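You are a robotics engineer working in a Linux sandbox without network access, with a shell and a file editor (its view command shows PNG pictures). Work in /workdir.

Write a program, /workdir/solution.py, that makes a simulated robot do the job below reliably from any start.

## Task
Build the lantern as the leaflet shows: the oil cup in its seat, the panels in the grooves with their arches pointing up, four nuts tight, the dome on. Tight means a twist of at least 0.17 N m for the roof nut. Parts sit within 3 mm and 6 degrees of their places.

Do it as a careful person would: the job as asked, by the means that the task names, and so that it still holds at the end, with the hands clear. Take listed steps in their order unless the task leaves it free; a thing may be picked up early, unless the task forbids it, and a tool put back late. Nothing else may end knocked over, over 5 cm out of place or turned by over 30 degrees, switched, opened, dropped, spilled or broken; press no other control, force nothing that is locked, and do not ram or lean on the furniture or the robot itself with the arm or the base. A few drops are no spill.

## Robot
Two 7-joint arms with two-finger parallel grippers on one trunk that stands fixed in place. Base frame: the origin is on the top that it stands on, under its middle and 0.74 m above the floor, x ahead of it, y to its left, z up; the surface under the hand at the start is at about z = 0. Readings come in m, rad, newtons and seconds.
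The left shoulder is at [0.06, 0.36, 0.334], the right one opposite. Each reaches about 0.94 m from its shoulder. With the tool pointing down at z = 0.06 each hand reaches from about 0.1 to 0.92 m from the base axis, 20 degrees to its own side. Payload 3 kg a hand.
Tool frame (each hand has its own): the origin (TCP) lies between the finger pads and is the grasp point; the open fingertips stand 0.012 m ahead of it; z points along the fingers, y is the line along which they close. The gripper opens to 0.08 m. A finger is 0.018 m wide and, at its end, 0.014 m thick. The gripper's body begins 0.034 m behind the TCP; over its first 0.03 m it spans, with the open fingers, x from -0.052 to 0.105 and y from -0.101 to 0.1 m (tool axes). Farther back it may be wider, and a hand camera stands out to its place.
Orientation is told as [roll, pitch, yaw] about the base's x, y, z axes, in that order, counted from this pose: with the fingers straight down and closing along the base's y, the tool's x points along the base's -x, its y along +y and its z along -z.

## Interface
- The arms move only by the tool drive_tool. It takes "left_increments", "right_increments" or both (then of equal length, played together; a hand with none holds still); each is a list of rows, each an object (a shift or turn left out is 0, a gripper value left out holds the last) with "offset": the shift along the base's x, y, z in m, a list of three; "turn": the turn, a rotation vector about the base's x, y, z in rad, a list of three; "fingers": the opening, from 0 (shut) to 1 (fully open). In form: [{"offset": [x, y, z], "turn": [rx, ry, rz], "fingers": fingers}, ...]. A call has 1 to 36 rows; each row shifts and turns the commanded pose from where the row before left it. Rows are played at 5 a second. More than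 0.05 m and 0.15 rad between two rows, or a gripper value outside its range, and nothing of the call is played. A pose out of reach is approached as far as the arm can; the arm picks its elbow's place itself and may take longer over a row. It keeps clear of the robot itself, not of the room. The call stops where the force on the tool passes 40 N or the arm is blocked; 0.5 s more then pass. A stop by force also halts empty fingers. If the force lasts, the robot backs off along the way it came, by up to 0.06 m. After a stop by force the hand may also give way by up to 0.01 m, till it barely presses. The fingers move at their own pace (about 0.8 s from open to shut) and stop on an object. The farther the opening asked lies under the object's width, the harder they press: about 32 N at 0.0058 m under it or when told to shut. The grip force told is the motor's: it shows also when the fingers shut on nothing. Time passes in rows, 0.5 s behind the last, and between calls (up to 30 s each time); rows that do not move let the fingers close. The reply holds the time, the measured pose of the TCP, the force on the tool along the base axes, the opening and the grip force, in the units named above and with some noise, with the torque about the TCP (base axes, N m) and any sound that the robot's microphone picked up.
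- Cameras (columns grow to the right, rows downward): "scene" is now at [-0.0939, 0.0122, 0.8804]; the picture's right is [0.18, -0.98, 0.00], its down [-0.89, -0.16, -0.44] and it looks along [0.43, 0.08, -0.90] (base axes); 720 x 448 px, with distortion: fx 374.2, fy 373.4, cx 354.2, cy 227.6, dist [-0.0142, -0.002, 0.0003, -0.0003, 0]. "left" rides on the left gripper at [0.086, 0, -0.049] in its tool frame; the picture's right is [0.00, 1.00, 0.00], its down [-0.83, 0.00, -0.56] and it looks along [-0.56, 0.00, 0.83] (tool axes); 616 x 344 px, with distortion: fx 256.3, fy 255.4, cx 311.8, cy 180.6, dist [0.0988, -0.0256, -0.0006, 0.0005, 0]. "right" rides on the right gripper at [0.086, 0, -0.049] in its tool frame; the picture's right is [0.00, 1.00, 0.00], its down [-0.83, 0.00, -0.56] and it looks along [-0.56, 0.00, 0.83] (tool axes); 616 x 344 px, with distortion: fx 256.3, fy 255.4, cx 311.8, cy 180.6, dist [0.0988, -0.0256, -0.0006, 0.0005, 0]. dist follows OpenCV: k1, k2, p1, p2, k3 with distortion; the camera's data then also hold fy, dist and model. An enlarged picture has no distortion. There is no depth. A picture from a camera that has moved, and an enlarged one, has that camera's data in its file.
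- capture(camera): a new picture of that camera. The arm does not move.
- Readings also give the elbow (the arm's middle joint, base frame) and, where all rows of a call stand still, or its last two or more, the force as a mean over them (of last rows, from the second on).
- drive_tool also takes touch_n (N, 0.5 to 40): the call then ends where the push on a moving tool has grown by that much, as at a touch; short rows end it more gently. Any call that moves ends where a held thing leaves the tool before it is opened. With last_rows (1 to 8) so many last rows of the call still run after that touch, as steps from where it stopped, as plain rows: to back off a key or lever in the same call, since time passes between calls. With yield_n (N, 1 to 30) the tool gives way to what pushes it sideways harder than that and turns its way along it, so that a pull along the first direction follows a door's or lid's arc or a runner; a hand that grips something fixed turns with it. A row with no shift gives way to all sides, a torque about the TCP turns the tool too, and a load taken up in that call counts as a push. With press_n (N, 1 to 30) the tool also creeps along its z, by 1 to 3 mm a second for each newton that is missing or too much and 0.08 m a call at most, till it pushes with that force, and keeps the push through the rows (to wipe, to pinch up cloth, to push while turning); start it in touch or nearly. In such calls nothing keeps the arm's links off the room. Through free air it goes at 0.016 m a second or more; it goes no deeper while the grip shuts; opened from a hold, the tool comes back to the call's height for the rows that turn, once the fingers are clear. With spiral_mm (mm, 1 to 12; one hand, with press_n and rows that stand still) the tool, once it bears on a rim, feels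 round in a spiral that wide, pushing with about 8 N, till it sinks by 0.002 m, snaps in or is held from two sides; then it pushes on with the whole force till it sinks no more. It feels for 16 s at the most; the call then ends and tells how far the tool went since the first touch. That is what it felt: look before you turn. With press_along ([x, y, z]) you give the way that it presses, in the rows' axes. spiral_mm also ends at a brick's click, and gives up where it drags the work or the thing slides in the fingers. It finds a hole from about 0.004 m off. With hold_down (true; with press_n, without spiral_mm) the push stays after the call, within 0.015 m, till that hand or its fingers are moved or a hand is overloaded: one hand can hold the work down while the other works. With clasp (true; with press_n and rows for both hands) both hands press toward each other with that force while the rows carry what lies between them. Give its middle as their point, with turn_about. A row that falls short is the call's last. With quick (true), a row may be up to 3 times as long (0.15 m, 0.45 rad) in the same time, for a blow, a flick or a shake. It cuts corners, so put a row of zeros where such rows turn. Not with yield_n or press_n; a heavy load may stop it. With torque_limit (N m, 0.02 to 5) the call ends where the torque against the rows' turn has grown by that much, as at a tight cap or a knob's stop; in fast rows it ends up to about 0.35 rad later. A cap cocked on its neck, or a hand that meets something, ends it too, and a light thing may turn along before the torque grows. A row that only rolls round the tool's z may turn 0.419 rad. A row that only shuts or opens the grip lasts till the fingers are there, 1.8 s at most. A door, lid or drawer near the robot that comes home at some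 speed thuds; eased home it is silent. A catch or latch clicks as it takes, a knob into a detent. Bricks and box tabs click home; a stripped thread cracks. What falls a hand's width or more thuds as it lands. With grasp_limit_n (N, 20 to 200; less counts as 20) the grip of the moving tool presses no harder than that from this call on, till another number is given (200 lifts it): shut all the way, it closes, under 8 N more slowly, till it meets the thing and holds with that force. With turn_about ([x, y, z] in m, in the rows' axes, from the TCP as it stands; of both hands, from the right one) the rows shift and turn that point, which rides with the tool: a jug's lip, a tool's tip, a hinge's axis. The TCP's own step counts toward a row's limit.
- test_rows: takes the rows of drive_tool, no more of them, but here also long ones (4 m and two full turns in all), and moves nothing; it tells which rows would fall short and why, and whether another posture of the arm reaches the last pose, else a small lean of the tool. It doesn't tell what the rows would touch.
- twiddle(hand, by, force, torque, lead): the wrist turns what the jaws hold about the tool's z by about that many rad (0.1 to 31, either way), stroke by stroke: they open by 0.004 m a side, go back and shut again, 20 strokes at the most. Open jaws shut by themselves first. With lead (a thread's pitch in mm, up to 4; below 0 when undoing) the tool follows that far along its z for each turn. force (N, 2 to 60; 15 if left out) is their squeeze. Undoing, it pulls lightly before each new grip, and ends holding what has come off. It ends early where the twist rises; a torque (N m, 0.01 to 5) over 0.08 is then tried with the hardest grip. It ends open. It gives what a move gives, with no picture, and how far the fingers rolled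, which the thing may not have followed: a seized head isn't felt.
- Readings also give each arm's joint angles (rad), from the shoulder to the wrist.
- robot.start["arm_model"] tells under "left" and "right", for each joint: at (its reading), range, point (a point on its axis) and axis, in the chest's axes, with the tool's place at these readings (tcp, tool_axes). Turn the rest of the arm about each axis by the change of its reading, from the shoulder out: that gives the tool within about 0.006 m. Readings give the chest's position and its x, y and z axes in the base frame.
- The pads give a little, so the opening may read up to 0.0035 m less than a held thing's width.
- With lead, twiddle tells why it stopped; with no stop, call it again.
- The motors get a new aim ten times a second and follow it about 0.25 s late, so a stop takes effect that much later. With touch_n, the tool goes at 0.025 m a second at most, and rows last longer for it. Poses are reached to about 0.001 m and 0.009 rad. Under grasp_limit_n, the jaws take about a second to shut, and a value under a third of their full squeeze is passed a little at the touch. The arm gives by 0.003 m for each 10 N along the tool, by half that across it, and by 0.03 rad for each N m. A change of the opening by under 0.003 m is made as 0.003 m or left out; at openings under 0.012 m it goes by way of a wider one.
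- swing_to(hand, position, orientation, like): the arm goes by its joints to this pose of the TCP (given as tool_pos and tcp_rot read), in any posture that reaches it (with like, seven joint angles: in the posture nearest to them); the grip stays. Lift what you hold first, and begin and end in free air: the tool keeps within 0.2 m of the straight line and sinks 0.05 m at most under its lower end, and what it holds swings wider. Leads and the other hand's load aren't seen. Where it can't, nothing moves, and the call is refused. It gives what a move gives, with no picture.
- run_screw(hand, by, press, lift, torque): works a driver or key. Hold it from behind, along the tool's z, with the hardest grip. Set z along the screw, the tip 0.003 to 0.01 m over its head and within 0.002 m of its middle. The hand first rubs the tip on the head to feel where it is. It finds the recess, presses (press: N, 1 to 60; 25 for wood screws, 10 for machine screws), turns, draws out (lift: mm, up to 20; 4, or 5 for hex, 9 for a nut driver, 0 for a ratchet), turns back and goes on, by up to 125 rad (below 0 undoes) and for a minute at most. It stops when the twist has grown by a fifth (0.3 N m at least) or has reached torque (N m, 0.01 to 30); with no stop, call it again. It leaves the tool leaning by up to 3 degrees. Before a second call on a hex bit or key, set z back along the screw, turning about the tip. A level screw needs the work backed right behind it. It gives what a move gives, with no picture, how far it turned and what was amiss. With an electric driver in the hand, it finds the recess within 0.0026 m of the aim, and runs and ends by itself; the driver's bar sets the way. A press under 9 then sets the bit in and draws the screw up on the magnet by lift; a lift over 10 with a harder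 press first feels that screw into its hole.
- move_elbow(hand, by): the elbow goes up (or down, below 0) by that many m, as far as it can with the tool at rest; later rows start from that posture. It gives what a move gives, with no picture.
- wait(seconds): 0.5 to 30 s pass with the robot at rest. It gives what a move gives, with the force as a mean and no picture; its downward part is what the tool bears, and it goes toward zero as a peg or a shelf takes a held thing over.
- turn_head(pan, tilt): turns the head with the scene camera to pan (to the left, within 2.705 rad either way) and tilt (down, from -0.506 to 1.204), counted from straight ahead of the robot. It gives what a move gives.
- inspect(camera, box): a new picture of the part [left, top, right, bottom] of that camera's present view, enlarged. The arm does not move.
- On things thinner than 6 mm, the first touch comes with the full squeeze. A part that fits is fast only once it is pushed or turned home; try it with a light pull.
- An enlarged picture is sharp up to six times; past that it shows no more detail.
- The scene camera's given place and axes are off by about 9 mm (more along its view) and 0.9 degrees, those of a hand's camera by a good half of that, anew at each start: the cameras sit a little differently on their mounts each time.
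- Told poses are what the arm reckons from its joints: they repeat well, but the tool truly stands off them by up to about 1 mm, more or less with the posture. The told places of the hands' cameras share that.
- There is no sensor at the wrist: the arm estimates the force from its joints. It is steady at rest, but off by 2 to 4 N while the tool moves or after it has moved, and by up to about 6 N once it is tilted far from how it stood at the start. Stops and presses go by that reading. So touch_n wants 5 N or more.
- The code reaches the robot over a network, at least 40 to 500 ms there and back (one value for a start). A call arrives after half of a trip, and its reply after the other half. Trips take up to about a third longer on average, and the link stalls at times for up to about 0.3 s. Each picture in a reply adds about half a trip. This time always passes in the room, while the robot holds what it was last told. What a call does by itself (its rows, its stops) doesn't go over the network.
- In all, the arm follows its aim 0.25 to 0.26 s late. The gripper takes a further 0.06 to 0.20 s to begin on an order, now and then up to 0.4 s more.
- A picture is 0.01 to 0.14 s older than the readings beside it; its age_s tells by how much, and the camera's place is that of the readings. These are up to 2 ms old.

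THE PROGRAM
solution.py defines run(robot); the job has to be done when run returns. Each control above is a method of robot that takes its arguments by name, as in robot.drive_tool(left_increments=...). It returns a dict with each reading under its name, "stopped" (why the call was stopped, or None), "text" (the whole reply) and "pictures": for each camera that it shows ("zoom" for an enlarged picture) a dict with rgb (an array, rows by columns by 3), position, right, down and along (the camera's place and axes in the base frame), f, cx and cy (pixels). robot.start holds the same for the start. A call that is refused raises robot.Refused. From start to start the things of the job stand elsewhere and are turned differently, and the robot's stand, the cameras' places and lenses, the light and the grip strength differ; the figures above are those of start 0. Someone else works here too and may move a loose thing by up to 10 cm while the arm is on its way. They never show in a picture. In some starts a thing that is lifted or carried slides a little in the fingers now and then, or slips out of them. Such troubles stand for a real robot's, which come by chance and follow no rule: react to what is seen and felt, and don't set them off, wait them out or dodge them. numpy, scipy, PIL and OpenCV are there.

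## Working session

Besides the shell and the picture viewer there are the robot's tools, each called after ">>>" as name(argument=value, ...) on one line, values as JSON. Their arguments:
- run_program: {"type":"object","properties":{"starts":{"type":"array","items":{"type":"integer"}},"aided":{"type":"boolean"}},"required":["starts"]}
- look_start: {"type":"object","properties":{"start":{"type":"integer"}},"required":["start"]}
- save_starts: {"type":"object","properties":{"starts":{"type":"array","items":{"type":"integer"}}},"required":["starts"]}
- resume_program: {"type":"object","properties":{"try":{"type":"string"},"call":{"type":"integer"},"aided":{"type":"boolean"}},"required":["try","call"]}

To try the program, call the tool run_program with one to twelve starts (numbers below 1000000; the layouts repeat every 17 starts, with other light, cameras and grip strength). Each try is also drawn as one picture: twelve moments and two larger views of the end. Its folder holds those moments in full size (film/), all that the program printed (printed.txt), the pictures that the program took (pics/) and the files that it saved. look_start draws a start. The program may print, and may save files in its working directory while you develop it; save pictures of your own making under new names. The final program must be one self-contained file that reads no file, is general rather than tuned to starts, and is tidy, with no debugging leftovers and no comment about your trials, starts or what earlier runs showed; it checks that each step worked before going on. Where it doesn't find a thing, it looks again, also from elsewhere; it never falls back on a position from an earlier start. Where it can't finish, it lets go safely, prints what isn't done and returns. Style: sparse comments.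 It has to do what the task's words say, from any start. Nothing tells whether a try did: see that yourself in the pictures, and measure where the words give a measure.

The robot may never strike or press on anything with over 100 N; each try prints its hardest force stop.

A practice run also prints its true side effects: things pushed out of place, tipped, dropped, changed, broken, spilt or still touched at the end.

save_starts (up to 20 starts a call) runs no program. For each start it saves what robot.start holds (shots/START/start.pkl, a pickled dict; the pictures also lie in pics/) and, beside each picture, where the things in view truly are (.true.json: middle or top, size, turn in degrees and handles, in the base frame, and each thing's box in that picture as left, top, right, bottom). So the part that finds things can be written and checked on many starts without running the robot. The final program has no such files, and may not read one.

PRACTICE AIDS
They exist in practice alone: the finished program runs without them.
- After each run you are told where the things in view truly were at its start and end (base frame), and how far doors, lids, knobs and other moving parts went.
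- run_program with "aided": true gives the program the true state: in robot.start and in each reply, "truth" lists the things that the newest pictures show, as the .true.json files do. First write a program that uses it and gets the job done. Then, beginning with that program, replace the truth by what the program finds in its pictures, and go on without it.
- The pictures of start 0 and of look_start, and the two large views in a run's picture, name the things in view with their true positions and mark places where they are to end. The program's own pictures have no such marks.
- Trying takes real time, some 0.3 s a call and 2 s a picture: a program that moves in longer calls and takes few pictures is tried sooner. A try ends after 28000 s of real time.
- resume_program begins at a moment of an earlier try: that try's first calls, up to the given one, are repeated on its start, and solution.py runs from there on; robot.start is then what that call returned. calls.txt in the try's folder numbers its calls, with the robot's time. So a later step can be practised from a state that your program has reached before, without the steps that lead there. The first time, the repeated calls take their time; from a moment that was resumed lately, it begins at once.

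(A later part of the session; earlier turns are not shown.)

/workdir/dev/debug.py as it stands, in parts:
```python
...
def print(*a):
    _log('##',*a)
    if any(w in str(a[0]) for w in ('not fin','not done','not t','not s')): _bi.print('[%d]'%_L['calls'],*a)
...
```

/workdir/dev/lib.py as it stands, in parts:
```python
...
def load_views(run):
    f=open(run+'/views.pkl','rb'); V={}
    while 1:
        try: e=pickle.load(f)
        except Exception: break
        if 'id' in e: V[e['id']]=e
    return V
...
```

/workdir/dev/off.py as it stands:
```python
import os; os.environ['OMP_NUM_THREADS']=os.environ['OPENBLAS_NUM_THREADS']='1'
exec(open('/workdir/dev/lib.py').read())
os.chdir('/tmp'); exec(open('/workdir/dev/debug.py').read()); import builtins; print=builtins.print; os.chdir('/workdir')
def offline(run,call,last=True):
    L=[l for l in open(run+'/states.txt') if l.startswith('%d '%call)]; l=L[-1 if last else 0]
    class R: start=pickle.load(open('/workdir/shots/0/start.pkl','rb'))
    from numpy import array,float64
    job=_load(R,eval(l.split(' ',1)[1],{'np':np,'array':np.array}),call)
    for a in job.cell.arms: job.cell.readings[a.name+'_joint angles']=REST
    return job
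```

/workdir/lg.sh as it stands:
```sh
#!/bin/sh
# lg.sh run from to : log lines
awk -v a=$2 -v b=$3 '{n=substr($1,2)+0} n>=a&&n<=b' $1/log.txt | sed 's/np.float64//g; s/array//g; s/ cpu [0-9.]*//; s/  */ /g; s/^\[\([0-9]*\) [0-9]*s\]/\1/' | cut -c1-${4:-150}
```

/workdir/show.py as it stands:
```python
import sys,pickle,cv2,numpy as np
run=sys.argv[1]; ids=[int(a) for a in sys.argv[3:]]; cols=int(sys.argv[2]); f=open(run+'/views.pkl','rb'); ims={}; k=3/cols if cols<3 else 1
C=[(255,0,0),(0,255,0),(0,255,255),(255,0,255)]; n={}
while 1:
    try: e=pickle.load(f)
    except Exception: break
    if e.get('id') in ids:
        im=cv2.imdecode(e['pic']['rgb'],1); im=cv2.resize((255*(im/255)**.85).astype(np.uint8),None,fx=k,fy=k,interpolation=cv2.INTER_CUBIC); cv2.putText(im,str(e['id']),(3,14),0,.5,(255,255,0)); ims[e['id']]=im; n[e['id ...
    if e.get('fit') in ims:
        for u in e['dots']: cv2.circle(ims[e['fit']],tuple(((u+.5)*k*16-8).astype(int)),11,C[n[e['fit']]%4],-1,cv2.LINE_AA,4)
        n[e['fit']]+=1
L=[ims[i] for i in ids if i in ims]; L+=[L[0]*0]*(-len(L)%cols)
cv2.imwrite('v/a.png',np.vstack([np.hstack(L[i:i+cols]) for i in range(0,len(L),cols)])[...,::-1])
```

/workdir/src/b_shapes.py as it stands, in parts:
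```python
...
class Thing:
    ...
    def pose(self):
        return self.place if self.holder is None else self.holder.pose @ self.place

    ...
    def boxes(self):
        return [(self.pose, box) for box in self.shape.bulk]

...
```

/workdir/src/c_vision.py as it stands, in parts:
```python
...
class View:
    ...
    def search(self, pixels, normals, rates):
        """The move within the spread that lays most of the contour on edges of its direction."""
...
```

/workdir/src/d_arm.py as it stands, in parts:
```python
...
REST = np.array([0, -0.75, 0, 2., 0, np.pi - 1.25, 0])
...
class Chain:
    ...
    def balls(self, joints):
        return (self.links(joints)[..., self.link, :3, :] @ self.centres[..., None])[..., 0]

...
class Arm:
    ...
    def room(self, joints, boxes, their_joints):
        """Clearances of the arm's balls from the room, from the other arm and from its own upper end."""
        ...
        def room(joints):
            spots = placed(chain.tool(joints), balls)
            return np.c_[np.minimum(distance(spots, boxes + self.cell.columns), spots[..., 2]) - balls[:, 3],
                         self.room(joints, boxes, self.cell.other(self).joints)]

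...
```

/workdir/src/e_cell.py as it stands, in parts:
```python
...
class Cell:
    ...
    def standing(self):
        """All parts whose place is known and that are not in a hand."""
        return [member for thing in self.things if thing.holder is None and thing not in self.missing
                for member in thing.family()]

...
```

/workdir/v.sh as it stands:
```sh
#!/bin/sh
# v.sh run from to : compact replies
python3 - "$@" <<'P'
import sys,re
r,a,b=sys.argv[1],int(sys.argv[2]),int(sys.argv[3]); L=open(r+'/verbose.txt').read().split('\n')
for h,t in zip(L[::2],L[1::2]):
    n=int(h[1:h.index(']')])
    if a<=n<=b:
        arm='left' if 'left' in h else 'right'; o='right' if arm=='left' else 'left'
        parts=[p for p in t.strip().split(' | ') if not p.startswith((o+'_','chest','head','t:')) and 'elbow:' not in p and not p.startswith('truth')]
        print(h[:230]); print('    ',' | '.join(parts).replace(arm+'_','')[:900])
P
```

View /workdir/v/a.png

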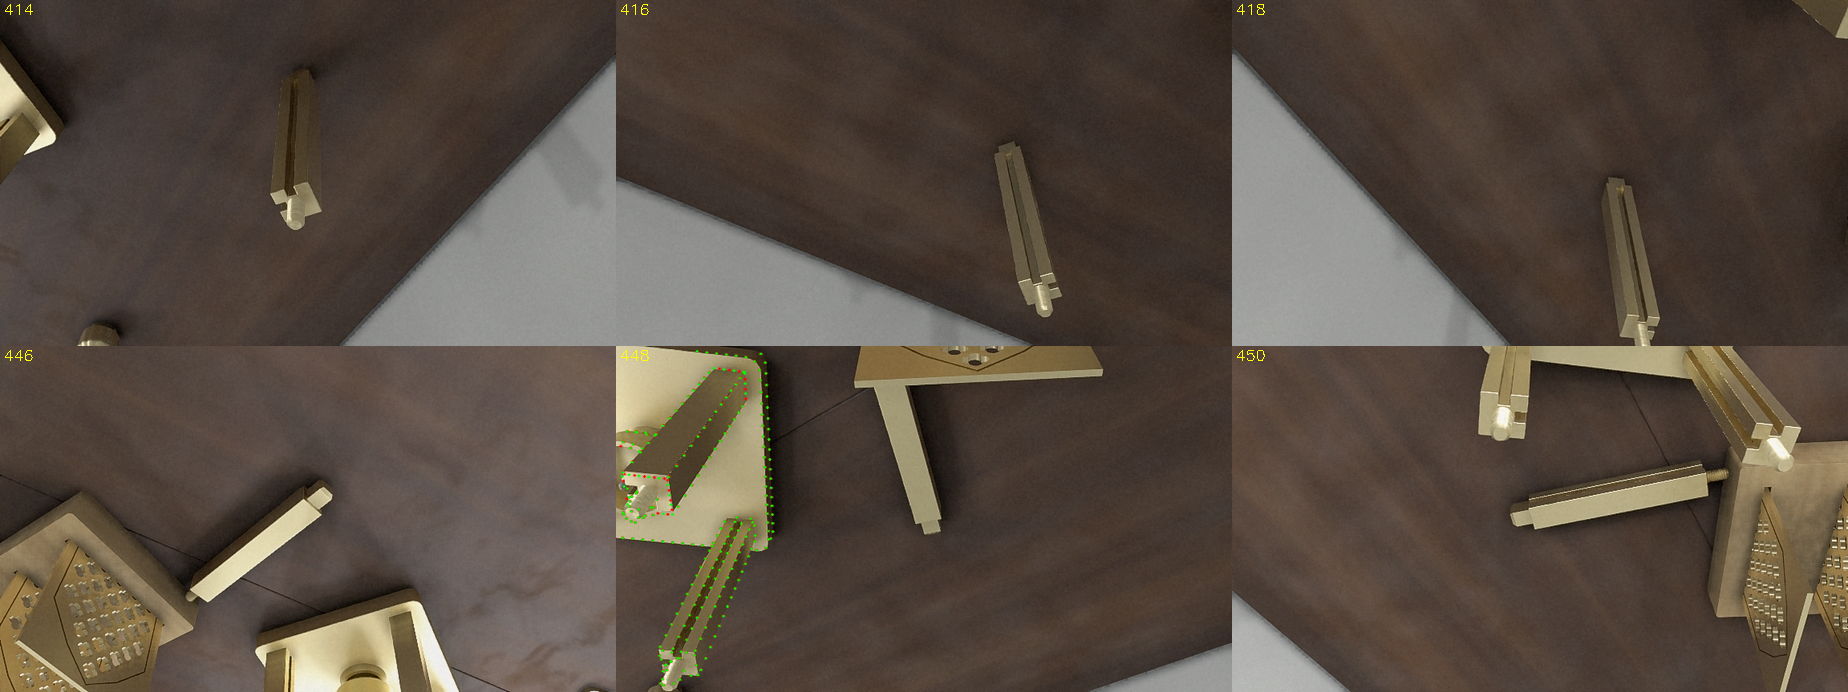

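```bash
cd /workdir; ./lg.sh runs/047_start96 418 418 150 | grep merit | sort -k3 -r | head -3; echo; ./lg.sh runs/047_start91 800 1100 150 | grep -v -e merit -e "fit v" -e recover -e make_room -e "choose.*inf" | head -70; grep -h "passed its limit" runs/047_start94/log.txt | cut -c1-150
```

```text
418 merit 0.89 (0.51 0.76) [619. 120. 56.] tilt 180 err [ 0.1 -0.2 -1.7] 88.3 tilt 179.7/0
418 merit 0.89 (0.41 0.77) [619. 119. 58.] tilt 1 err [-0.1 -0.6 0. ] 178.5 tilt 0.9/0
418 merit 0.89 (0.40 0.77) [619. 119. 58.] tilt 1 err [-0.1 -0.7 0.1] 178.5 tilt 0.9/0

808 candidates (([0.49, 0.38, 0.01]), [804, 806, 808])
808 lay_down panel 
808 choose ('panel', 5.3)
808 lay_down panel 
808 clear_round panel
808 rake panel
817 seek panel
835 candidates (([0.49, 0.38, 0.01]), [830, 832, 835])
842 candidates (([0.52, 0.38, 0.01]), [838, 840, 842])
842 choose ('panel', 1.73, 'right', ([0.86, 0.7 , 0.16, 1.42, 0.16, 0.94, 1.47]), 'pinch 0 tilt 14')
842 approach panel 
848 take panel 
855 insert right panel 
865 ## panel left [-1.2 1.2 -5. ] [ 0. -1.7 0.7]
865 release right panel base 
869 ## trouble: the panel is not seen in its place
872 seek panel
891 candidates (([0.39, 0.35, 0.01]), [886, 888, 891])
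891 choose ('panel', 5.43, 'left', ([-0.49, -0.07, 0.05, 2.85, 1.34, 0.77, 0.06]), 'pinch 1 tilt 43')
891 approach panel 
895 take panel 
903 insert left panel 
913 STOP drive_tool stopped in row 3 (left hand): it sank and bears again, or is held from two sides; the commanded pose is now the measured one
913 ## panel left [-3.4 -2.3 -4.6] [ 0.1 1.6 -3.7]
913 release left panel base 
917 ## trouble: the base is not where it was
922 identify v922 base 83.22 base 78.26 at [ 0.47 0.32 -0. ] err [ 1. -1. -0.] 0.6 tilt 0.0/0
922 check_panels
928 ## panels [([0.75, 0.87, 0.84]), ([0.91, 0.79]), ([0.15, 0.29, 0.29]), ([0.18, 0.38, 0.33])]
930 seek panel
947 candidates (([0.48, 0.2 , 0.01]), [942, 944, 947])
947 seek panel
965 candidates (([0.44, 0.29, 0.04]), [959, 962, 965])
965 lay_down panel 
965 choose ('panel', 5.3)
965 lay_down panel 
965 clear_round panel
965 lay_down panel 
965 choose ('panel', 5.3)
965 lay_down panel 
965 rake panel
973 seek panel
991 candidates (([0.47, 0.17, 0.01]), [986, 989, 991])
991 lay_down panel 
991 choose ('panel', 5.3)
991 lay_down panel 
991 clear_round panel
991 stand_up roof 
991 choose ('roof', 1.58, 'right', ([ 0.99, 0.36, 0. , 2.27, -0. , 0.52, 0.95]), 'pinch 0 tilt 0')
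991 approach roof 
997 take roof 
1003 set_down right roof 
1007 release right roof 
1011 lay_down panel 
1011 choose ('panel', 5.3)
1011 lay_down panel 
1011 clear_round panel
1011 lay_down panel 
1011 choose ('panel', 5.3)
1011 lay_down panel 
1011 rake panel
1022 seek panel
1043 candidates (([0.42, 0.17, 0.01]), [1037, 1040, 1043])
1043 lay_down panel 
1043 choose ('panel', 4.49, 'right', ([ 1.04, 0.64, 0.02, 1.82, -0.71, 0.83, -1.01]), 'pinch 0 tilt 28')
1043 approach panel 
1047 take panel 
1053 set_down right panel 
1057 release right panel 
1061 choose ('panel', 3.63, 'left', ([ 0.72, 0.05, 0.13, 2.7 , -0.51, 0.95, -0.31]), 'pinch 1 tilt 36')
[782 1292s] STOP swing_to stopped (left hand): the force on the tool passed its limit at 40 N (the readings are from after the stop); the commanded po
```

```bash
cd /workdir; ./lg.sh runs/047_start91 760 866 150 | grep -v -e merit -e recover -e make_room -e "choose.*inf" | awk '!/fit v/ || $1>=842' | cut -c1-125 | head -60; python3 show.py runs/047_start91 3 804 840 847 856 860 869
```

```text
762 ## trouble: the panel is not in its place in the panel rack
765 seek panel
782 candidates (([0.49, 0.38, 0.01]), [778, 780, 782])
782 lay_down panel 
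782 choose ('panel', 5.3)
782 lay_down panel 
782 clear_round panel
782 rake panel
791 seek panel
808 candidates (([0.49, 0.38, 0.01]), [804, 806, 808])
808 lay_down panel 
808 choose ('panel', 5.3)
808 lay_down panel 
808 clear_round panel
808 rake panel
817 seek panel
835 candidates (([0.49, 0.38, 0.01]), [830, 832, 835])
842 fit v838 base 0.62 mv [0.4 1.9 0. ] [ 0. 0. -0.] err [ 1. -0.4 0. ] 0.3 tilt 0.0/0
842 fit v838 base 0.60 mv [ 3.6 5.6 -0. ] [0. 0. 0.3] err [4.7 5.2 0. ] 0.6 tilt 0.0/0
842 fit v840 base 0.53 mv [0.4 1.6 0. ] [ 0. 0. -0.] err [ 1. -0.7 0. ] 0.3 tilt 0.0/0
842 fit v840 base 0.52 mv [0.2 0.3 0. ] [0. 0. 0.1] err [ 1.1 -0.4 0. ] 0.4 tilt 0.0/0
842 candidates (([0.52, 0.38, 0.01]), [838, 840, 842])
842 choose ('panel', 1.73, 'right', ([0.86, 0.7 , 0.16, 1.42, 0.16, 0.94, 1.47]), 'pinch 0 tilt 14')
842 approach panel 
846 fit v846 panel 0.65 mv [5.9 2.3 0. ] [0. 0. 1.] err [ 5.8 -1.8 0.9] -0.3 tilt 5.4/4
848 take panel 
855 insert right panel 
856 fit v856 panel* 0.84 mv [-0.1 0.1 0. ] [ 0. 0.1 -0.1] err [ 4.8 -3.6 0.4] 0.1 tilt 0.2/1
856 fit v856 panel* 0.74 mv [0. 0. 0.6] [-0. 0. -0.] err [ 4.8 -3.6 -2. ] 0.2 tilt 0.1/1
856 fit v856 panel* 0.83 mv [-0.2 0.1 0. ] [ 0. 0.1 -0.1] err [ 4.8 -3.5 -2. ] 0.1 tilt 0.2/1
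856 fit v856 panel* 0.71 mv [0. 0. 1.2] [-0. 0. -0.] err [ 4.8 -3.6 -9.4] 0.2 tilt 0.1/1
856 fit v856 panel* 0.74 mv [-0.1 0.1 0. ] [ 0. 0.1 -0.1] err [ 4.7 -3.6 -9.4] 0.1 tilt 0.2/1
856 fit v856 panel* 0.66 mv [0. 0. 0.9] [-0. 0. -0.] err [ 4.8 -3.6 -17.7] 0.2 tilt 0.1/1
856 fit v856 panel* 0.68 mv [-0.1 0. 0. ] [-0. 0.1 -0. ] err [ 4.8 -3.6 -17.7] 0.2 tilt 0.2/1
856 fit v856 panel* 0.76 mv [-1.2 0.8 -0. ] [-0. 0. -0.] err [ 3.6 -2.8 0.4] 0.2 tilt 0.1/1
856 fit v856 panel* 0.86 mv [-0.1 0.1 0. ] [-0. 0.1 -0.1] err [ 3.6 -2.7 0.4] 0.1 tilt 0.2/1
856 fit v856 base 0.47 mv [ 1.2 7.6 -0. ] [ 0. 0. -0.8] err [1.8 5.3 0. ] -0.5 tilt 0.0/0
859 fit v859 panel* 0.86 mv [-0.1 0.1 0. ] [-0. 0.1 -0. ] err [ 4.9 -3.5 0.5] -0.3 tilt 0.4/2
859 fit v859 panel* 0.75 mv [-0. -0. 1.2] [-0. 0. -0.] err [ 4.9 -3.6 -1.3] -0.3 tilt 0.5/2
859 fit v859 panel* 0.83 mv [-0.1 0.1 0. ] [ 0. 0.1 -0. ] err [ 4.9 -3.4 -1.3] -0.3 tilt 0.4/2
859 fit v859 panel* 0.70 mv [-0. -0. 2.] [-0. 0. -0.] err [ 4.9 -3.6 -8.5] -0.3 tilt 0.5/2
859 fit v859 panel* 0.76 mv [-0.2 0.2 0. ] [ 0.1 0.2 -0. ] err [ 4.8 -3.4 -8.5] -0.3 tilt 0.5/2
859 fit v859 panel* 0.63 mv [-0. -0. 1.] [-0. 0. -0.] err [ 4.9 -3.6 -17.5] -0.3 tilt 0.5/2
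859 fit v859 panel* 0.70 mv [-0.1 0.2 0. ] [ 0. 0.1 -0.1] err [ 4.9 -3.4 -17.5] -0.4 tilt 0.5/2
859 fit v859 panel* 0.81 mv [-1. 0.6 -0. ] [-0. 0. -0.] err [ 4. -2.9 0.5] -0.3 tilt 0.5/2
859 fit v859 panel* 0.88 mv [-0.1 0.1 0. ] [-0. 0.1 -0. ] err [ 3.9 -2.8 0.5] -0.3 tilt 0.5/2
859 fit v859 base 0.49 mv [0.1 0.4 0. ] [ 0. 0. -0.1] err [1.9 5.7 0. ] -0.6 tilt 0.0/0
860 fit v860 panel* 0.77 mv [-0.2 0.2 0. ] [0.1 0.2 0. ] err [ 4.8 -2.4 0.5] -0.3 tilt 0.5/2
860 fit v860 base 0.43 mv [ 0.2 0.4 -0. ] [ 0. 0. -0.1] err [2.1 6.1 0. ] -0.6 tilt 0.0/0
860 fit v860 post 0.47 mv [ 0.1 -0. 0. ] [ 0.3 -0. 2.2] err [ 1.6 5.7 -0.5] 1.5 tilt 0.3/0
860 fit v860 post 0.27 mv [ 1.1 0.4 -0. ] [-0.4 1. -1.8] err [ 7.1 11.4 -0.5] -3.4 tilt 1.1/5
865 ## panel left [-1.2 1.2 -5. ] [ 0. -1.7 0.7]
865 release right panel base 
```

View /workdir/v/a.png

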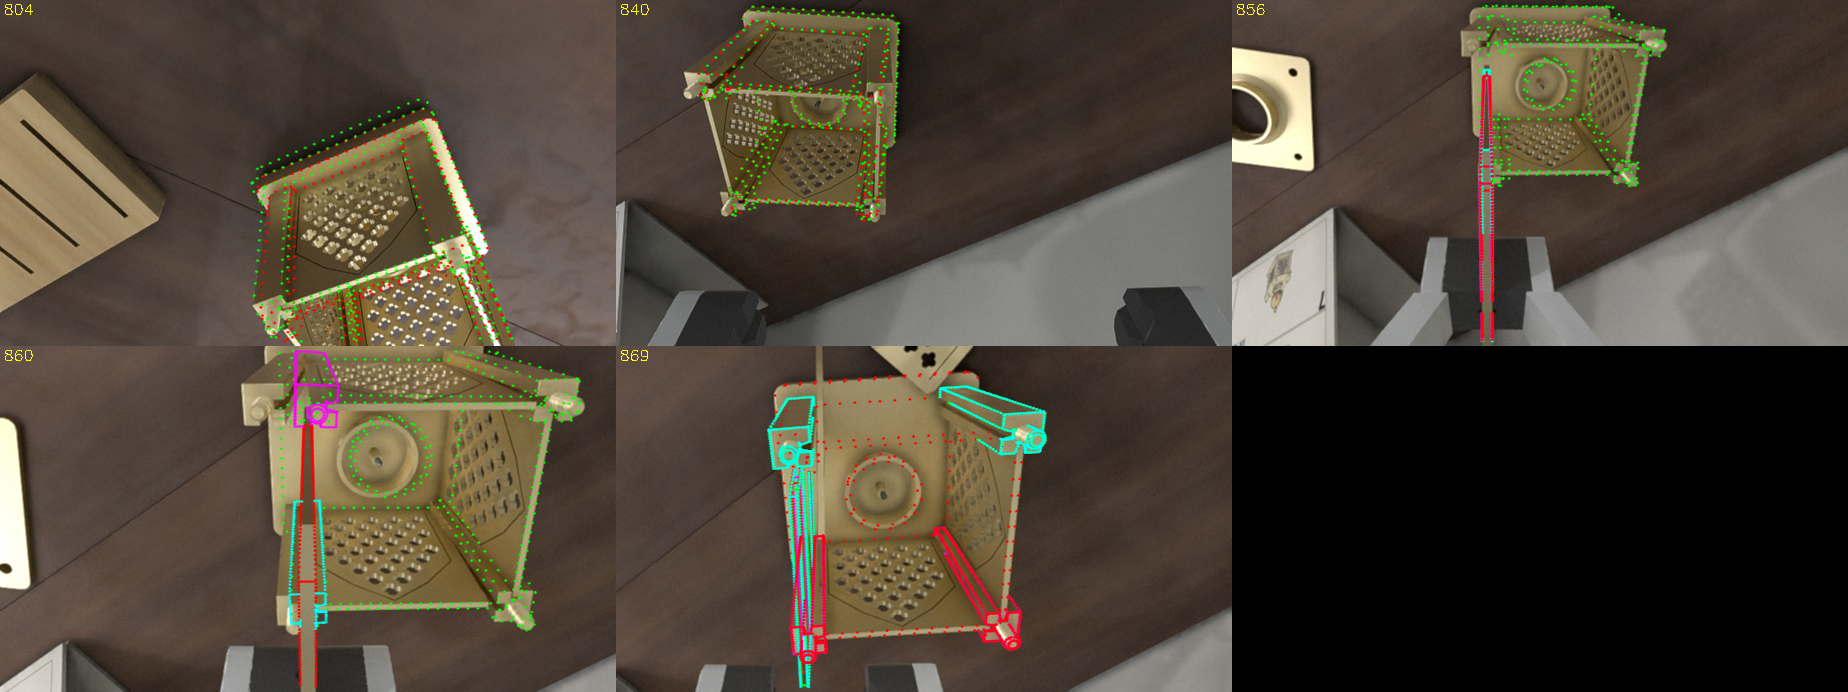

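```bash
cd /workdir; ./lg.sh runs/047_start94 750 790 170 | grep -v -e merit -e "fit v" | cut -c1-150; ./v.sh runs/047_start94 779 782 | cut -c1-330; echo; ./lg.sh runs/047_start97 740 920 150 | grep -v -e merit -e "fit v" -e recover -e make_room -e "choose.*inf" -e lay_down -e "5.3)"| head -50
```

```text
752 ## panel left [ 0.7 1. 40. ] [ 0.9 -0.4 3.4]
754 ## trouble: the panel does not go into its place
754 recover panel
756 set_down right panel 
760 release right panel 
763 seek panel
782 STOP swing_to stopped (left hand): the force on the tool passed its limit at 40 N (the readings are from after the stop); the commanded pose is no
782 candidates (([ 0.62, -0.08, 0.01]), [778, 780])
782 choose ('panel', inf)
782 make_room panel
782 lay_down panel 
782 choose ('panel', 5.3)
782 lay_down panel 
782 choose ('panel', inf)
782 clear_round panel
782 rake panel
787 recover panel
[779] swing_to {'hand': 'left', 'position': [0.549, -0.035, 0.22], 'orientation': [0.0, 0.0, -0.524], 'like': [0.642, 0.359, 0.041, 1.882, -0.018, 0.901, 0.168]} 
     tool_pos: [0.549, -0.0348, 0.2203] | tcp_rot: [0.002, -0.004, -0.523] | contact_force: [-1.6, 2.3, -0.5] | wrist_torque: [-0.2, -0.15, -0.08] | opening: 0.0798 | grasp_force: 0.0 | joint angles: [0.656, 0.358, 0.026, 1.885, -0.014, 0.897, 0.166]
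[781] swing_to {'hand': 'left', 'position': [0.593, -0.073, 0.364], 'orientation': [-0.037, 0.003, 0.345], 'like': [0.86, 0.414, -0.231, 1.435, 0.12, 1.275, 0.961]} 
     tool_pos: [0.5926, -0.073, 0.3639] | tcp_rot: [-0.031, 0.002, 0.351] | contact_force: [-0.4, 1.6, -0.3] | wrist_torque: [-0.08, -0.12, -0.05] | opening: 0.0798 | grasp_force: 0.0 | joint angles: [0.843, 0.414, -0.208, 1.433, 0.106, 1.278, 0.974]
[782] swing_to {'hand': 'left', 'position': [0.579, -0.147, 0.22], 'orientation': [-0.0, 0.0, 1.047], 'like': [1.075, 0.702, -0.408, 1.386, 0.29, 1.112, 1.672]} 
     tool_pos: [0.5809, -0.1437, 0.2284] | tcp_rot: [0.0, -0.001, 1.011] | contact_force: [-0.6, 0.2, -0.5] | wrist_torque: [-0.1, -0.11, -0.09] | opening: 0.0798 | grasp_force: 0.0 | joint angles: [1.047, 0.682, -0.377, 1.386, 0.258, 1.121, 1.644] | stops so far: 1, the hardest at 40 N | stopped (left hand): the force on the to

744 ## panel left [ 0.3 -0. 0.2] [-1.1 -1.7 2.1]
744 release right panel base 
748 choose ('panel', 0.5, 'right', ([ 0.96, 0.72, -0.02, 1.37, 0.01, 1.06, -0.69]), 'pinch 0 tilt 0')
748 approach panel 
753 take panel 
760 insert right panel 
762 ## FAULT panel [283. 58. 135.]
764 ## trouble: the held thing left the tool (injected)
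768 seek panel
788 candidates (([0.28, 0.06, 0.17]), [783, 785, 788])
788 clear_round panel
788 rake panel
797 seek panel
816 candidates (([0.28, 0.07, 0.07]), [811, 813, 816])
816 clear_round panel
816 rake panel
824 seek panel
842 candidates (([0.28, 0.06, 0.08]), [837, 840, 842])
842 choose ('panel', 2.47, 'right', ([0.79, 0.1 , 0.17, 2.29, 0.4 , 1.03, 0.39]), 'pinch 0 tilt 25')
842 approach panel 
846 take panel 
853 insert right panel 
863 ## panel left [-0. -0.1 0.4] [-0.7 -2.2 2. ]
863 release right panel base 
867 ## trouble: the panel is not seen in its place
869 seek panel
888 candidates (([0.23, 0.1 , 0.01]), [883, 885, 888])
897 candidates (([0.3 , 0.13, 0.01]), [892, 895, 897])
897 clear_round panel
897 rake panel
897 ## trouble: no hand can bring the panel to its place
899 clear_round panel
899 rake panel
899 ## trouble: no hand can bring the panel to its place
901 clear_round panel
901 rake panel
901 ## trouble: no hand can bring the panel to its place
903 clear_round panel
903 rake panel
903 ## trouble: no hand can bring the panel to its place
905 clear_round panel
905 rake panel
905 ## trouble: no hand can bring the panel to its place
907 clear_round panel
907 rake panel
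907 ## trouble: no hand can bring the panel to its place
909 clear_round panel
909 rake panel
909 ## trouble: no hand can bring the panel to its place
911 clear_round panel
```

```bash
cd /workdir; cat > /tmp/t.py <<'E'
exec(open('/workdir/dev/off.py').read())
job=offline('runs/047_start94',754); c=job.cell; L,R=c.arms
for t in c.standing(): print(t.kind,t.pose[:3,3].round(2),end='; ')
q=np.array([1.047, 0.682, -0.377, 1.386, 0.258, 1.121, 1.644])
c.readings['left_joint angles']=q
r=L.room(q[None],c.boxes(),REST)[0]; print('\n',r.round(3)); print(L.chain.balls(q).round(2)[[6,7,8,9,10,11,12,13,14]]); print(c.far,c.left,[t.pose[:2,3] for t in c.leaflet])
E
python3 /tmp/t.py; grep -A1 "right" runs/047_start94/verbose.txt | grep -A1 "^\[7[67].\] swing_to.*right" | tail -2 | cut -c1-300; ./lg.sh runs/047_start94 700 754 170 | grep -v -e merit -e "fit v" | cut -c1-130 | head -30; python3 show.py runs/047_start97 3 783 788 813 840 867 892; cp v/a.png v/b.png;  python3 show.py runs/047_start94 3 778 780 750; python3 -c "
import cv2,numpy as np
cv2.imwrite('v/a.png',np.vstack([cv2.imread('v/b.png'),cv2.imread('v/a.png')]))"
```

```text
base [0.42 0.09 0.  ]; cup [0.42 0.09 0.01]; post [0.44 0.14 0.  ]; post [0.47 0.07 0.  ]; post [0.4  0.03 0.  ]; post [0.37 0.11 0.  ]; panel [0.46 0.11 0.01]; post rack [0.26 0.25 0.  ]; panel rack [ 0.45  0.28 -0.  ]; panel [0.43 0.28 0.01]; panel [0.39 0.27 0.01]; roof [0.2  0.03 0.  ]; nut [ 0.28 -0.08  0.  ]; nut [0.6  0.14 0.  ]; nut [ 0.44 -0.08  0.  ]; nut [ 0.36 -0.12  0.  ]; dome [ 0.24 -0.24  0.  ]; 
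 [0.21 0.17 0.15 0.1  0.15 0.21 0.19 0.23 0.26 0.2  0.13 0.14 0.11 0.1  0.06 0.47 0.51 0.54 0.46 0.43 0.41 0.32 0.36 0.39 0.26 0.23 0.28 0.3  0.31 0.25 0.25 0.28 0.3
 0.47 0.47 0.46 0.44 0.43 0.43 0.43 0.42 0.43 0.42 0.41 0.4  0.4  0.39 0.39 0.39 0.38 0.39 0.38 0.37 0.36 0.35 0.34 0.34 0.35 0.42 0.24 0.31 0.38 0.38 0.46 0.46 0.44
 0.49 0.49 0.49 0.49 0.44 0.43 0.43 0.43 0.51 0.49 0.48 0.47 0.45 0.44 0.43 0.42 0.41 0.49 0.47 0.45 0.42 0.41 0.39 0.4  0.42 0.49]
[[ 0.18  0.11  0.52]
 [ 0.22  0.15  0.53]
 [ 0.25  0.19  0.54]
 [ 0.29  0.07  0.57]
 [ 0.34  0.03  0.54]
 [ 0.44  0.04  0.5 ]
 [ 0.5   0.01  0.47]
 [ 0.55 -0.03  0.44]
 [ 0.51 -0.09  0.44]]
0.745 0.724999999999959 [array([ 0.48, -0.19])]
[774] swing_to {'hand': 'right', 'position': [0.331, -0.36, 0.614], 'orientation': [-0.0, -0.0, 0.0], 'like': [0.0, -0.75, 0.0, 2.0, 0.0, 1.892, 0.0]} 
    t: 1281.4 | left_tool_pos: [0.3313, 0.36, 0.6135] | left_tcp_rot: [-0.002, 0.0, 0.0] | left_contact_force: [-1.2, 0.4, 0.0] | left_wrist_torque: [0.0, -0.25, -0.12] | left_opening: 0.0798 | left_grasp_force: 0.0 | left_joint angles: [-0.003, -0.75, 0.0, 2.002, 0.002, 1.89, -0.002] | left_elbow: 
707 ## panel left [-0.2 -0.4 40.6] [0.8 1.9 2. ]
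717 ## panel left [-0.1 0.4 40.2] [0.3 0.3 2. ]
719 ## trouble: the panel does not go into its place
719 recover panel
722 insert right panel 
732 ## panel left [ 0.1 -0.1 40.5] [-0.6 -0.1 2.2]
742 ## panel left [-0.1 1.1 40.3] [-0.5 1.4 1.9]
752 ## panel left [ 0.7 1. 40. ] [ 0.9 -0.4 3.4]
754 ## trouble: the panel does not go into its place
754 recover panel
```

View /workdir/v/a.png

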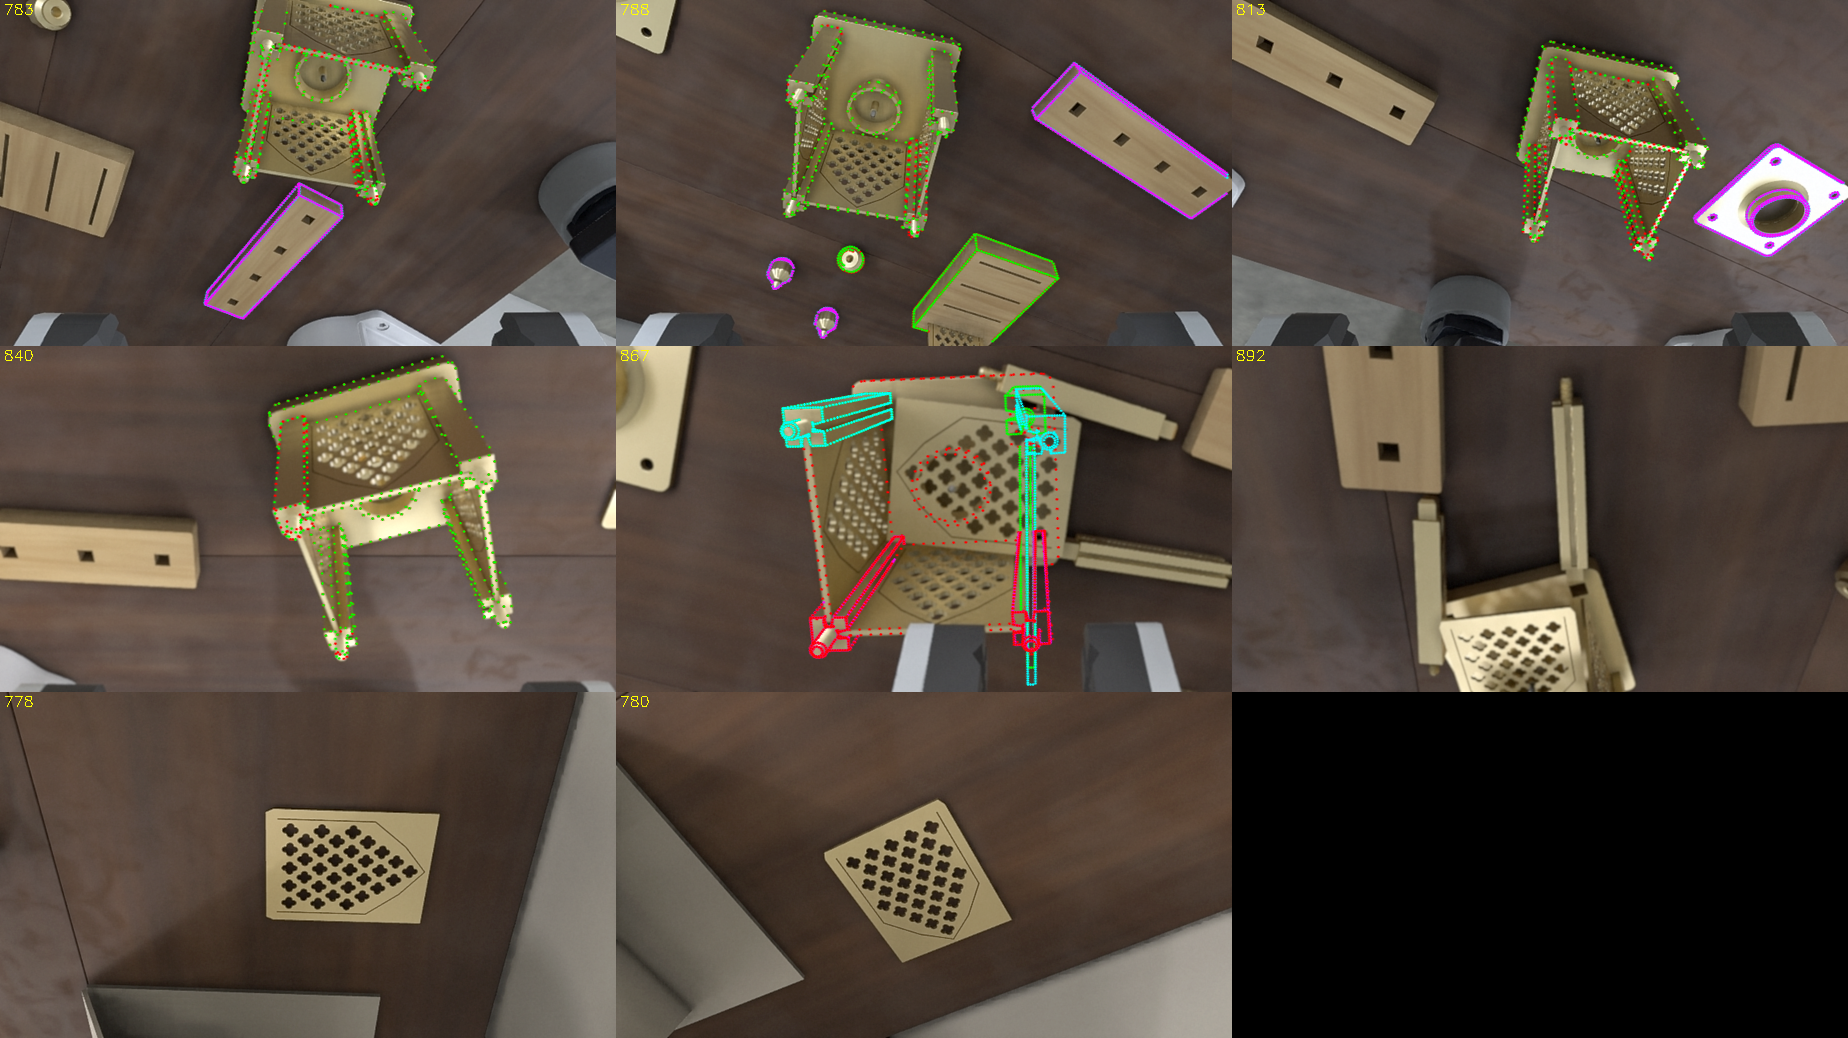

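```bash
cd /workdir; cat > /tmp/t.py <<'E'
import json,glob
for s in range(17):
    for f in glob.glob(f'shots/{s}/pics/*.true.json'):
        d=json.load(open(f)); d=d if isinstance(d,list) else d.get('things',d)
        L=[u for u in d if 'leaf' in u['name'] or 'sheet' in u['name'] or 'instr' in u['name']]
        if L: print(s,{k:v for k,v in L[0].items() if k!='box'}); break
E
python3 /tmp/t.py | cut -c1-220 | head -20; grep map_room runs/047_start94/log.txt; grep -n "^\[782\]" -A1 runs/047_start94/verbose.txt | tail -1 | cut -c900-1500;  ./lg.sh runs/047_start94 660 720 170 | grep -v -e merit  | cut -c1-125 | awk '!/fit v/ || /^(70[0-9])/' | head -40
```

```text
1 {'name': 'lantern leaflet', 'centre': [0.622, -0.238, 0.133], 'size': [0.42, 0.193, 0.265], 'yaw': -92.0, 'tilt': 0, 'foot_top_z': [0.0, 0.265]}
6 {'name': 'lantern leaflet', 'centre': [0.573, -0.124, 0.133], 'size': [0.42, 0.193, 0.265], 'yaw': -88.0, 'tilt': 0, 'foot_top_z': [0.0, 0.265]}
[23 23s] map_room (np.float64(0.745), np.float64(0.725), np.float64(-0.675), [(array([ 0.48, -0.19]), -3)]) cpu 0.0
mit at 40 N (the readings are from after the stop); the commanded pose is now the measured one
662 ## panel left [ 0.7 0.5 39.9] [1.2 0.1 2.9]
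672 ## panel left [-0.2 -1. 39.9] [-0.4 0. 1.9]
682 ## panel left [ 0.7 -0.6 33.7] [0.4 0.3 2.9]
684 ## trouble: the panel does not go into its place
684 recover panel
687 insert right panel 
697 ## panel left [-0.1 0.6 40.1] [0.4 0.2 2.5]
701 fit v701 panel* 0.52 mv [-0.2 0.6 -0. ] [-0.1 -0.1 -0.1] err [ 19.2 10.9 -22. ] -0.3 tilt 0.3/24
701 fit v701 panel* 0.41 mv [ 0. -0. -0.2] [0. 0. 0.] err [ 19.5 10.3 -25.2] -0.2 tilt 0.1/24
701 fit v701 panel* 0.51 mv [-0. 0.7 -0. ] [-0. -0.2 -0.2] err [ 19.3 11. -25.2] -0.4 tilt 0.3/24
701 fit v701 panel* 0.40 mv [ 0. -0. -1.] [0. 0. 0.] err [ 19.5 10.3 -34. ] -0.2 tilt 0.1/24
701 fit v701 panel* 0.43 mv [ 0.2 -0.1 0. ] [0.3 0. 0.8] err [ 19.7 10. -34. ] 0.7 tilt 0.3/24
701 fit v701 panel* 0.39 mv [ 0. -0. -1.7] [0. 0. 0.] err [ 19.5 10.3 -42.8] -0.2 tilt 0.1/24
701 fit v701 panel* 0.48 mv [ 0.2 -0.1 0. ] [0.2 0.1 0.8] err [ 19.7 10. -42.8] 0.6 tilt 0.2/24
701 fit v701 panel* 0.42 mv [-0.1 -0. 0. ] [0. 0. 0.] err [ 19.4 10.2 -22. ] -0.2 tilt 0.1/24
701 fit v701 panel* 0.52 mv [-0.1 0.6 -0. ] [-0.1 -0.1 -0.1] err [ 19.1 10.9 -22. ] -0.3 tilt 0.3/24
701 fit v701 base 0.66 mv [-0.1 0.5 -0. ] [ 0. 0. -0.1] err [-1.1 0.1 0. ] -0.6 tilt 0.0/0
702 fit v702 panel* 0.51 mv [-0.5 0.5 -0. ] [-0.1 0.1 -0.1] err [ 19.1 10.9 -22. ] -0.3 tilt 0.1/24
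702 fit v702 base 0.56 mv [0.2 0.2 0. ] [0. 0. 0.] err [-1. 0.3 0. ] -0.6 tilt 0.0/0
702 fit v702 post 0.31 mv [-0.4 -0.3 -0. ] [ 0.1 -0.6 0.5] err [-0.2 1.5 -0.5] 0.0 tilt 0.7/3
702 fit v702 post 0.72 mv [0.1 0. 0. ] [-0. 0.1 -0.6] err [-1. -0.1 -0.5] -0.7 tilt 0.1/0
707 ## panel left [-0.2 -0.4 40.6] [0.8 1.9 2. ]
717 ## panel left [-0.1 0.4 40.2] [0.3 0.3 2. ]
719 ## trouble: the panel does not go into its place
719 recover panel
```

```bash
cd /workdir; for a in "97 788" "97 816" "97 842" "91 782" "91 808"; do set -- $a; echo == $a; ./lg.sh runs/047_start$1 $2 $2 150 | grep merit | sort -k3 -r | head -3; done; ./lg.sh runs/047_start97 842 867 120 | grep -e "post" -e "base" | head -20; cat > /tmp/t.py <<'E'
exec(open('/workdir/dev/lib.py').read())
for run,ids in (('runs/047_start97',(783,811,837,854)),('runs/047_start91',(778,804,840))):
    V=load_views(run)
    for i in ids:
        e=V[i] if isinstance(V,dict) else [x for x in V if x['id']==i][0]
        print(run[-2:],i,[(u['name'][-5:],np.round(np.array(u['centre'])*1000).astype(int).tolist(),u['tilt']) for u in e['truth'] if 'post' in u['name'] and 'rack' not in u['name'] or 'pierced' in u['name']])
E
python3 /tmp/t.py
```

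```text
== 97 788
788 merit 0.83 (0.64 0.37) [281. 67. 58.] tilt 170 err [-0. 8.9 -0.7] -0.0 tilt 170.1/0
788 merit 0.83 (0.63 0.40) [283. 67. 57.] tilt 171 err [ 1.5 8.7 -1.6] 0.4 tilt 170.8/0
788 merit 0.82 (0.63 0.38) [280. 66. 58.] tilt 170 err [-1.3 8.4 -0.6] -0.1 tilt 170.1/0
== 97 816
816 merit 0.87 (0.68 0.38) [283. 65. 58.] tilt 172 err [ 2.2 7.1 -1. ] 0.5 tilt 172.2/0
816 merit 0.84 (0.65 0.38) [285. 66. 59.] tilt 171 err [ 3.6 8.2 -0.4] 0.1 tilt 171.2/0
816 merit 0.73 (0.56 0.34) [282. 59. 58.] tilt 0 err [ 1.3 0.6 -0.5] 0.6 tilt 0.3/0
== 97 842
842 merit 0.76 (0.63 0.26) [283. 66. 58.] tilt 171 err [ 1.9 7.8 -1.4] -0.6 tilt 171.5/0
842 merit 0.74 (0.62 0.24) [283. 60. 58.] tilt 178 err [ 2.2 1.9 -1.4] 0.2 tilt 178.2/0
842 merit 0.74 (0.61 0.25) [275. 67. 58.] tilt 167 err [-6.3 8.5 -0.7] 0.9 tilt 167.4/0
== 91 782
782 merit 0.72 (0.53 0.37) [444. 288. 66.] tilt 100 err [0.5 3.3 7.7] -60.2 tilt 99.5/4
782 merit 0.71 (0.53 0.36) [444. 289. 66.] tilt 99 err [0.5 3.8 8.4] -61.1 tilt 99.4/4
782 merit 0.69 (0.55 0.27) [449. 301. 60.] tilt 151 err [ 5.9 15.8 2.4] -7.3 tilt 151.4/4
== 91 808
808 merit 0.69 (0.68 0.02) [488. 345. 63.] tilt 156 err [ -2.5 -14.5 4.9] 0.6 tilt 156.3/4
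808 merit 0.64 (0.63 0.03) [483. 351. 61.] tilt 160 err [-7.6 -7.6 2.7] -0.4 tilt 160.4/4
808 merit 0.63 (0.62 0.03) [495. 360. 58.] tilt 2 err [ 3.7 0.8 -0.3] 1.0 tilt 1.6/4
842 fit v837 base 0.63 mv [-1. 1.3 -0. ] [0. 0. 0.] err [-0.4 2. 0. ] 0.2 tilt 0.0/0
842 fit v837 base 0.63 mv [0. 0.1 0. ] [0. 0. 0.] err [-0.3 2. 0. ] 0.2 tilt 0.0/0
842 fit v840 base 0.63 mv [ 0.3 0.4 -0. ] [0. 0. 0.] err [1. 1. 0.] 0.2 tilt 0.0/0
842 fit v840 base 0.62 mv [ 0. -0. 0.] [0. 0. 0.] err [1. 1. 0.] 0.2 tilt 0.0/0
842 fit v842 base 0.59 mv [-1.1 -1.4 -0. ] [0. 0. 0.] err [-0.5 -0.7 0. ] 0.2 tilt 0.0/0
842 fit v842 base 0.61 mv [ 0. -0. 0.] [0. 0. 0.1] err [-0.4 -0.8 0. ] 0.3 tilt 0.0/0
854 fit v854 base 0.57 mv [-2.7 -0.1 0. ] [0. 0. 0.8] err [-1. -0.4 0. ] -0.0 tilt 0.0/0
857 fit v857 base 0.57 mv [-0.1 0.3 -0. ] [ 0. 0. -0.] err [-1. -0.1 0. ] -0.0 tilt 0.0/0
858 fit v858 base 0.56 mv [0. 0. 0.] [ 0. 0. -0.] err [-1. -0. 0.] -0.1 tilt 0.0/0
858 fit v858 post 0.63 mv [ 0.3 -1.1 -0. ] [ 0.1 -0. 4.9] err [-26.4 76. -0.5] 94.9 tilt 0.4/0
858 fit v858 post 0.13 mv [ 0.6 0.3 -0. ] [-0.5 0.8 -0.4] err [ 7.4 -28. 42.5] -0.3 tilt 1.4/78
863 release right panel base 
867 fit v867 base 0.48 mv [0.2 0. 0. ] [ 0. 0. -0.2] err [-0.8 0. 0. ] -0.2 tilt 0.0/0
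867 fit v867 post 0.65 mv [-0.1 -0. 0. ] [-0.1 -0.1 -1.6] err [-1.5 -0.5 -0.5] -1.8 tilt 0.1/0
867 fit v867 post 0.65 mv [ 0. -0. 0.] [-0.1 -0.2 -1.6] err [-1.4 -0.5 -0.5] -1.8 tilt 0.2/0
867 fit v867 post 0.27 mv [-0.3 -0.5 0. ] [ 0.7 -0.4 -0.1] err [ 4.9 -29.6 42.5] -0.3 tilt 0.8/78
867 fit v867 post 0.25 mv [ 0.1 -0.1 0. ] [-4.2 2.3 -0.9] err [ 8. -24.3 42.3] -1.0 tilt 4.8/78
867 fit v867 post 0.16 mv [ 0.4 -0.9 -0. ] [0.7 0.5 1.5] err [-25.4 76. -0.5] 91.3 tilt 0.9/0
867 fit v867 post 0.17 mv [ 0.1 -0.4 -0. ] [1.1 0.8 0.2] err [-25.4 76.1 -0.5] 90.0 tilt 1.4/0
867 fit v867 post 0.75 mv [-0.1 -0. 0. ] [-0.1 -0.1 -0.9] err [-0.6 0.5 -0.5] -0.1 tilt 0.2/0
97 783 [(' post', [345, -8, 60], 0), ('panel', [333, 31, 59], 0), (' post', [242, 45, 60], 0), ('panel', [306, -21, 59], 0), (' post', [321, 70, 60], 0), ('panel', [281, 58, 59], 0), (' post', [266, -33, 60], 0), ('panel', [529, 239, 52], 3)]
97 811 [(' post', [345, -8, 60], 0), ('panel', [333, 31, 59], 0), (' post', [242, 45, 60], 0), ('panel', [306, -21, 59], 0), (' post', [321, 70, 60], 0), ('panel', [281, 58, 59], 0), (' post', [266, -33, 60], 0), ('panel', [529, 239, 52], 3)]
97 837 [(' post', [345, -8, 60], 0), ('panel', [333, 30, 59], 0), (' post', [242, 46, 60], 0), ('panel', [305, -21, 59], 0), (' post', [321, 70, 60], 0), ('panel', [281, 58, 59], 0), (' post', [266, -33, 60], 0), ('panel', [529, 239, 52], 3)]
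97 854 [(' post', [345, -7, 60], 0), ('panel', [332, 31, 59], 0), (' post', [235, 74, 17], 78), ('panel', [305, -20, 59], 0), (' post', [312, 141, 12], 96), ('panel', [282, 58, 197], 1), (' post', [266, -32, 60], 0), ('panel', [529, 239, 52], 3)]
91 778 [(' post', [477, 263, 60], 3), ('panel', [492, 359, 58], 4), (' post', [458, 383, 60], 5), ('panel', [501, 300, 59], 0), (' post', [525, 336, 60], 3), ('panel', [443, 285, 58], 4), (' post', [408, 307, 60], 5), ('panel', [434, 347, 64], 2)]
91 804 [(' post', [477, 263, 60], 3), ('panel', [491, 359, 58], 4), (' post', [458, 383, 60], 5), ('panel', [501, 300, 59], 0), (' post', [525, 336, 60], 3), ('panel', [443, 285, 58], 4), (' post', [408, 307, 60], 5), ('panel', [434, 347, 64], 1)]
91 840 [(' post', [477, 263, 60], 3), ('panel', [492, 359, 58], 4), (' post', [458, 383, 60], 5), ('panel', [500, 299, 59], 0), (' post', [525, 336, 60], 3), ('panel', [443, 285, 58], 4), (' post', [407, 308, 60], 5), ('panel', [434, 347, 64], 1)]
```

```bash
cd /workdir; cat > /tmp/t.py <<'E'
import re,glob,numpy as np
from collections import defaultdict
R=defaultdict(list)
for f in sorted(glob.glob('runs/0[34]*/log.txt')):
    kind=None
    for l in open(f):
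        if ' seek ' in l: kind=l.split()[-1]
        m=re.search(r'\[(\d+) .*merit (\S+) \((\S+) (\S+)\) \[([^\]]*)\] tilt (\d+) err \[([^\]]*)\] (\S+) tilt \S+/(\S+)',l)
        if m and kind in('panel','post'):
            p=np.array(m[5].split(),float); e=np.array(m[7].split(),float)
            if int(m[6])<=2 and abs(p[2]-(59 if kind=='panel' else 60))<2.5:
                R[kind,bool(np.linalg.norm(e)<4 and float(m[9])<4)].append((float(m[2]),f[5:16],int(m[1])))
for k in R:
    v=sorted(R[k]); print(k,len(v),v[-8:] if not k[1] else v[:12])
E
python3 /tmp/t.py;  ./lg.sh runs/047_start91 560 765 150 | grep -v -e merit -e "fit v" -e recover -e make_room -e "choose" -e lay_down -e candid| cut -c1-100| head -60
```

```text
('post', False) 66 [(0.23, '041_start64', 451), (0.31, '041_start64', 545), (0.63, '041_start64', 451), (0.67, '041_start64', 451), (0.67, '041_start64', 451), (0.68, '041_start64', 451), (0.75, '041_start64', 451), (0.77, '041_start64', 451)]
('panel', False) 47 [(0.46, '044_start76', 808), (0.54, '044_start76', 487), (0.58, '044_start76', 529), (0.63, '047_start91', 808), (0.71, '047_start95', 442), (0.71, '047_start95', 442), (0.71, '047_start95', 442), (0.72, '047_start93', 480)]
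('post', True) 30 [(0.66, '034_start6/', 539), (0.75, '047_start94', 383), (0.76, '047_start94', 383), (0.78, '047_start94', 383), (0.82, '047_start94', 383), (0.82, '047_start96', 418), (0.83, '044_start76', 390), (0.85, '044_start76', 390), (0.85, '047_start94', 383), (0.85, '047_start97', 625), (0.86, '047_start94', 383), (0.86, '047_start94', 383)]
('panel', True) 39 [(0.21, '047_start93', 637), (0.29, '047_start93', 907), (0.33, '047_start93', 901), (0.34, '037_start59', 602), (0.34, '047_start93', 858), (0.34, '047_start93', 901), (0.36, '047_start93', 830), (0.38, '047_start93', 907), (0.39, '037_start59', 595), (0.39, '047_start93', 637), (0.41, '044_start76', 529), (0.43, '047_start93', 983)]
563 ## post left [ 0.6 0.4 -0.4] [ 0.7 -0.5 0.7]
563 release right post base 
567 approach panel 
573 take panel 
581 insert left panel 
591 ## panel left [-0.6 0.7 0. ] [-0.4 -0.2 -0.1]
591 release left panel base 
595 approach panel 
599 take panel 
607 insert left panel 
617 ## panel left [-0.2 0.3 0.1] [ 0.6 -0.5 -2.3]
617 release left panel base 
621 approach panel 
625 take panel 
633 insert left panel 
636 ## FAULT panel [446. 288. 132.]
637 HEARD drive_tool thud
638 ## trouble: the held thing left the tool (injected)
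642 seek panel
659 approach panel 
663 take panel 
671 insert left panel 
681 ## panel left [-0.2 0.6 0.4] [-0.6 -1.7 0.5]
681 release left panel base 
685 doubt_posts
685 straighten post
704 straighten post
722 straighten post
738 straighten post
756 approach panel 
762 ## trouble: the panel is not in its place in the panel rack
765 seek panel
```

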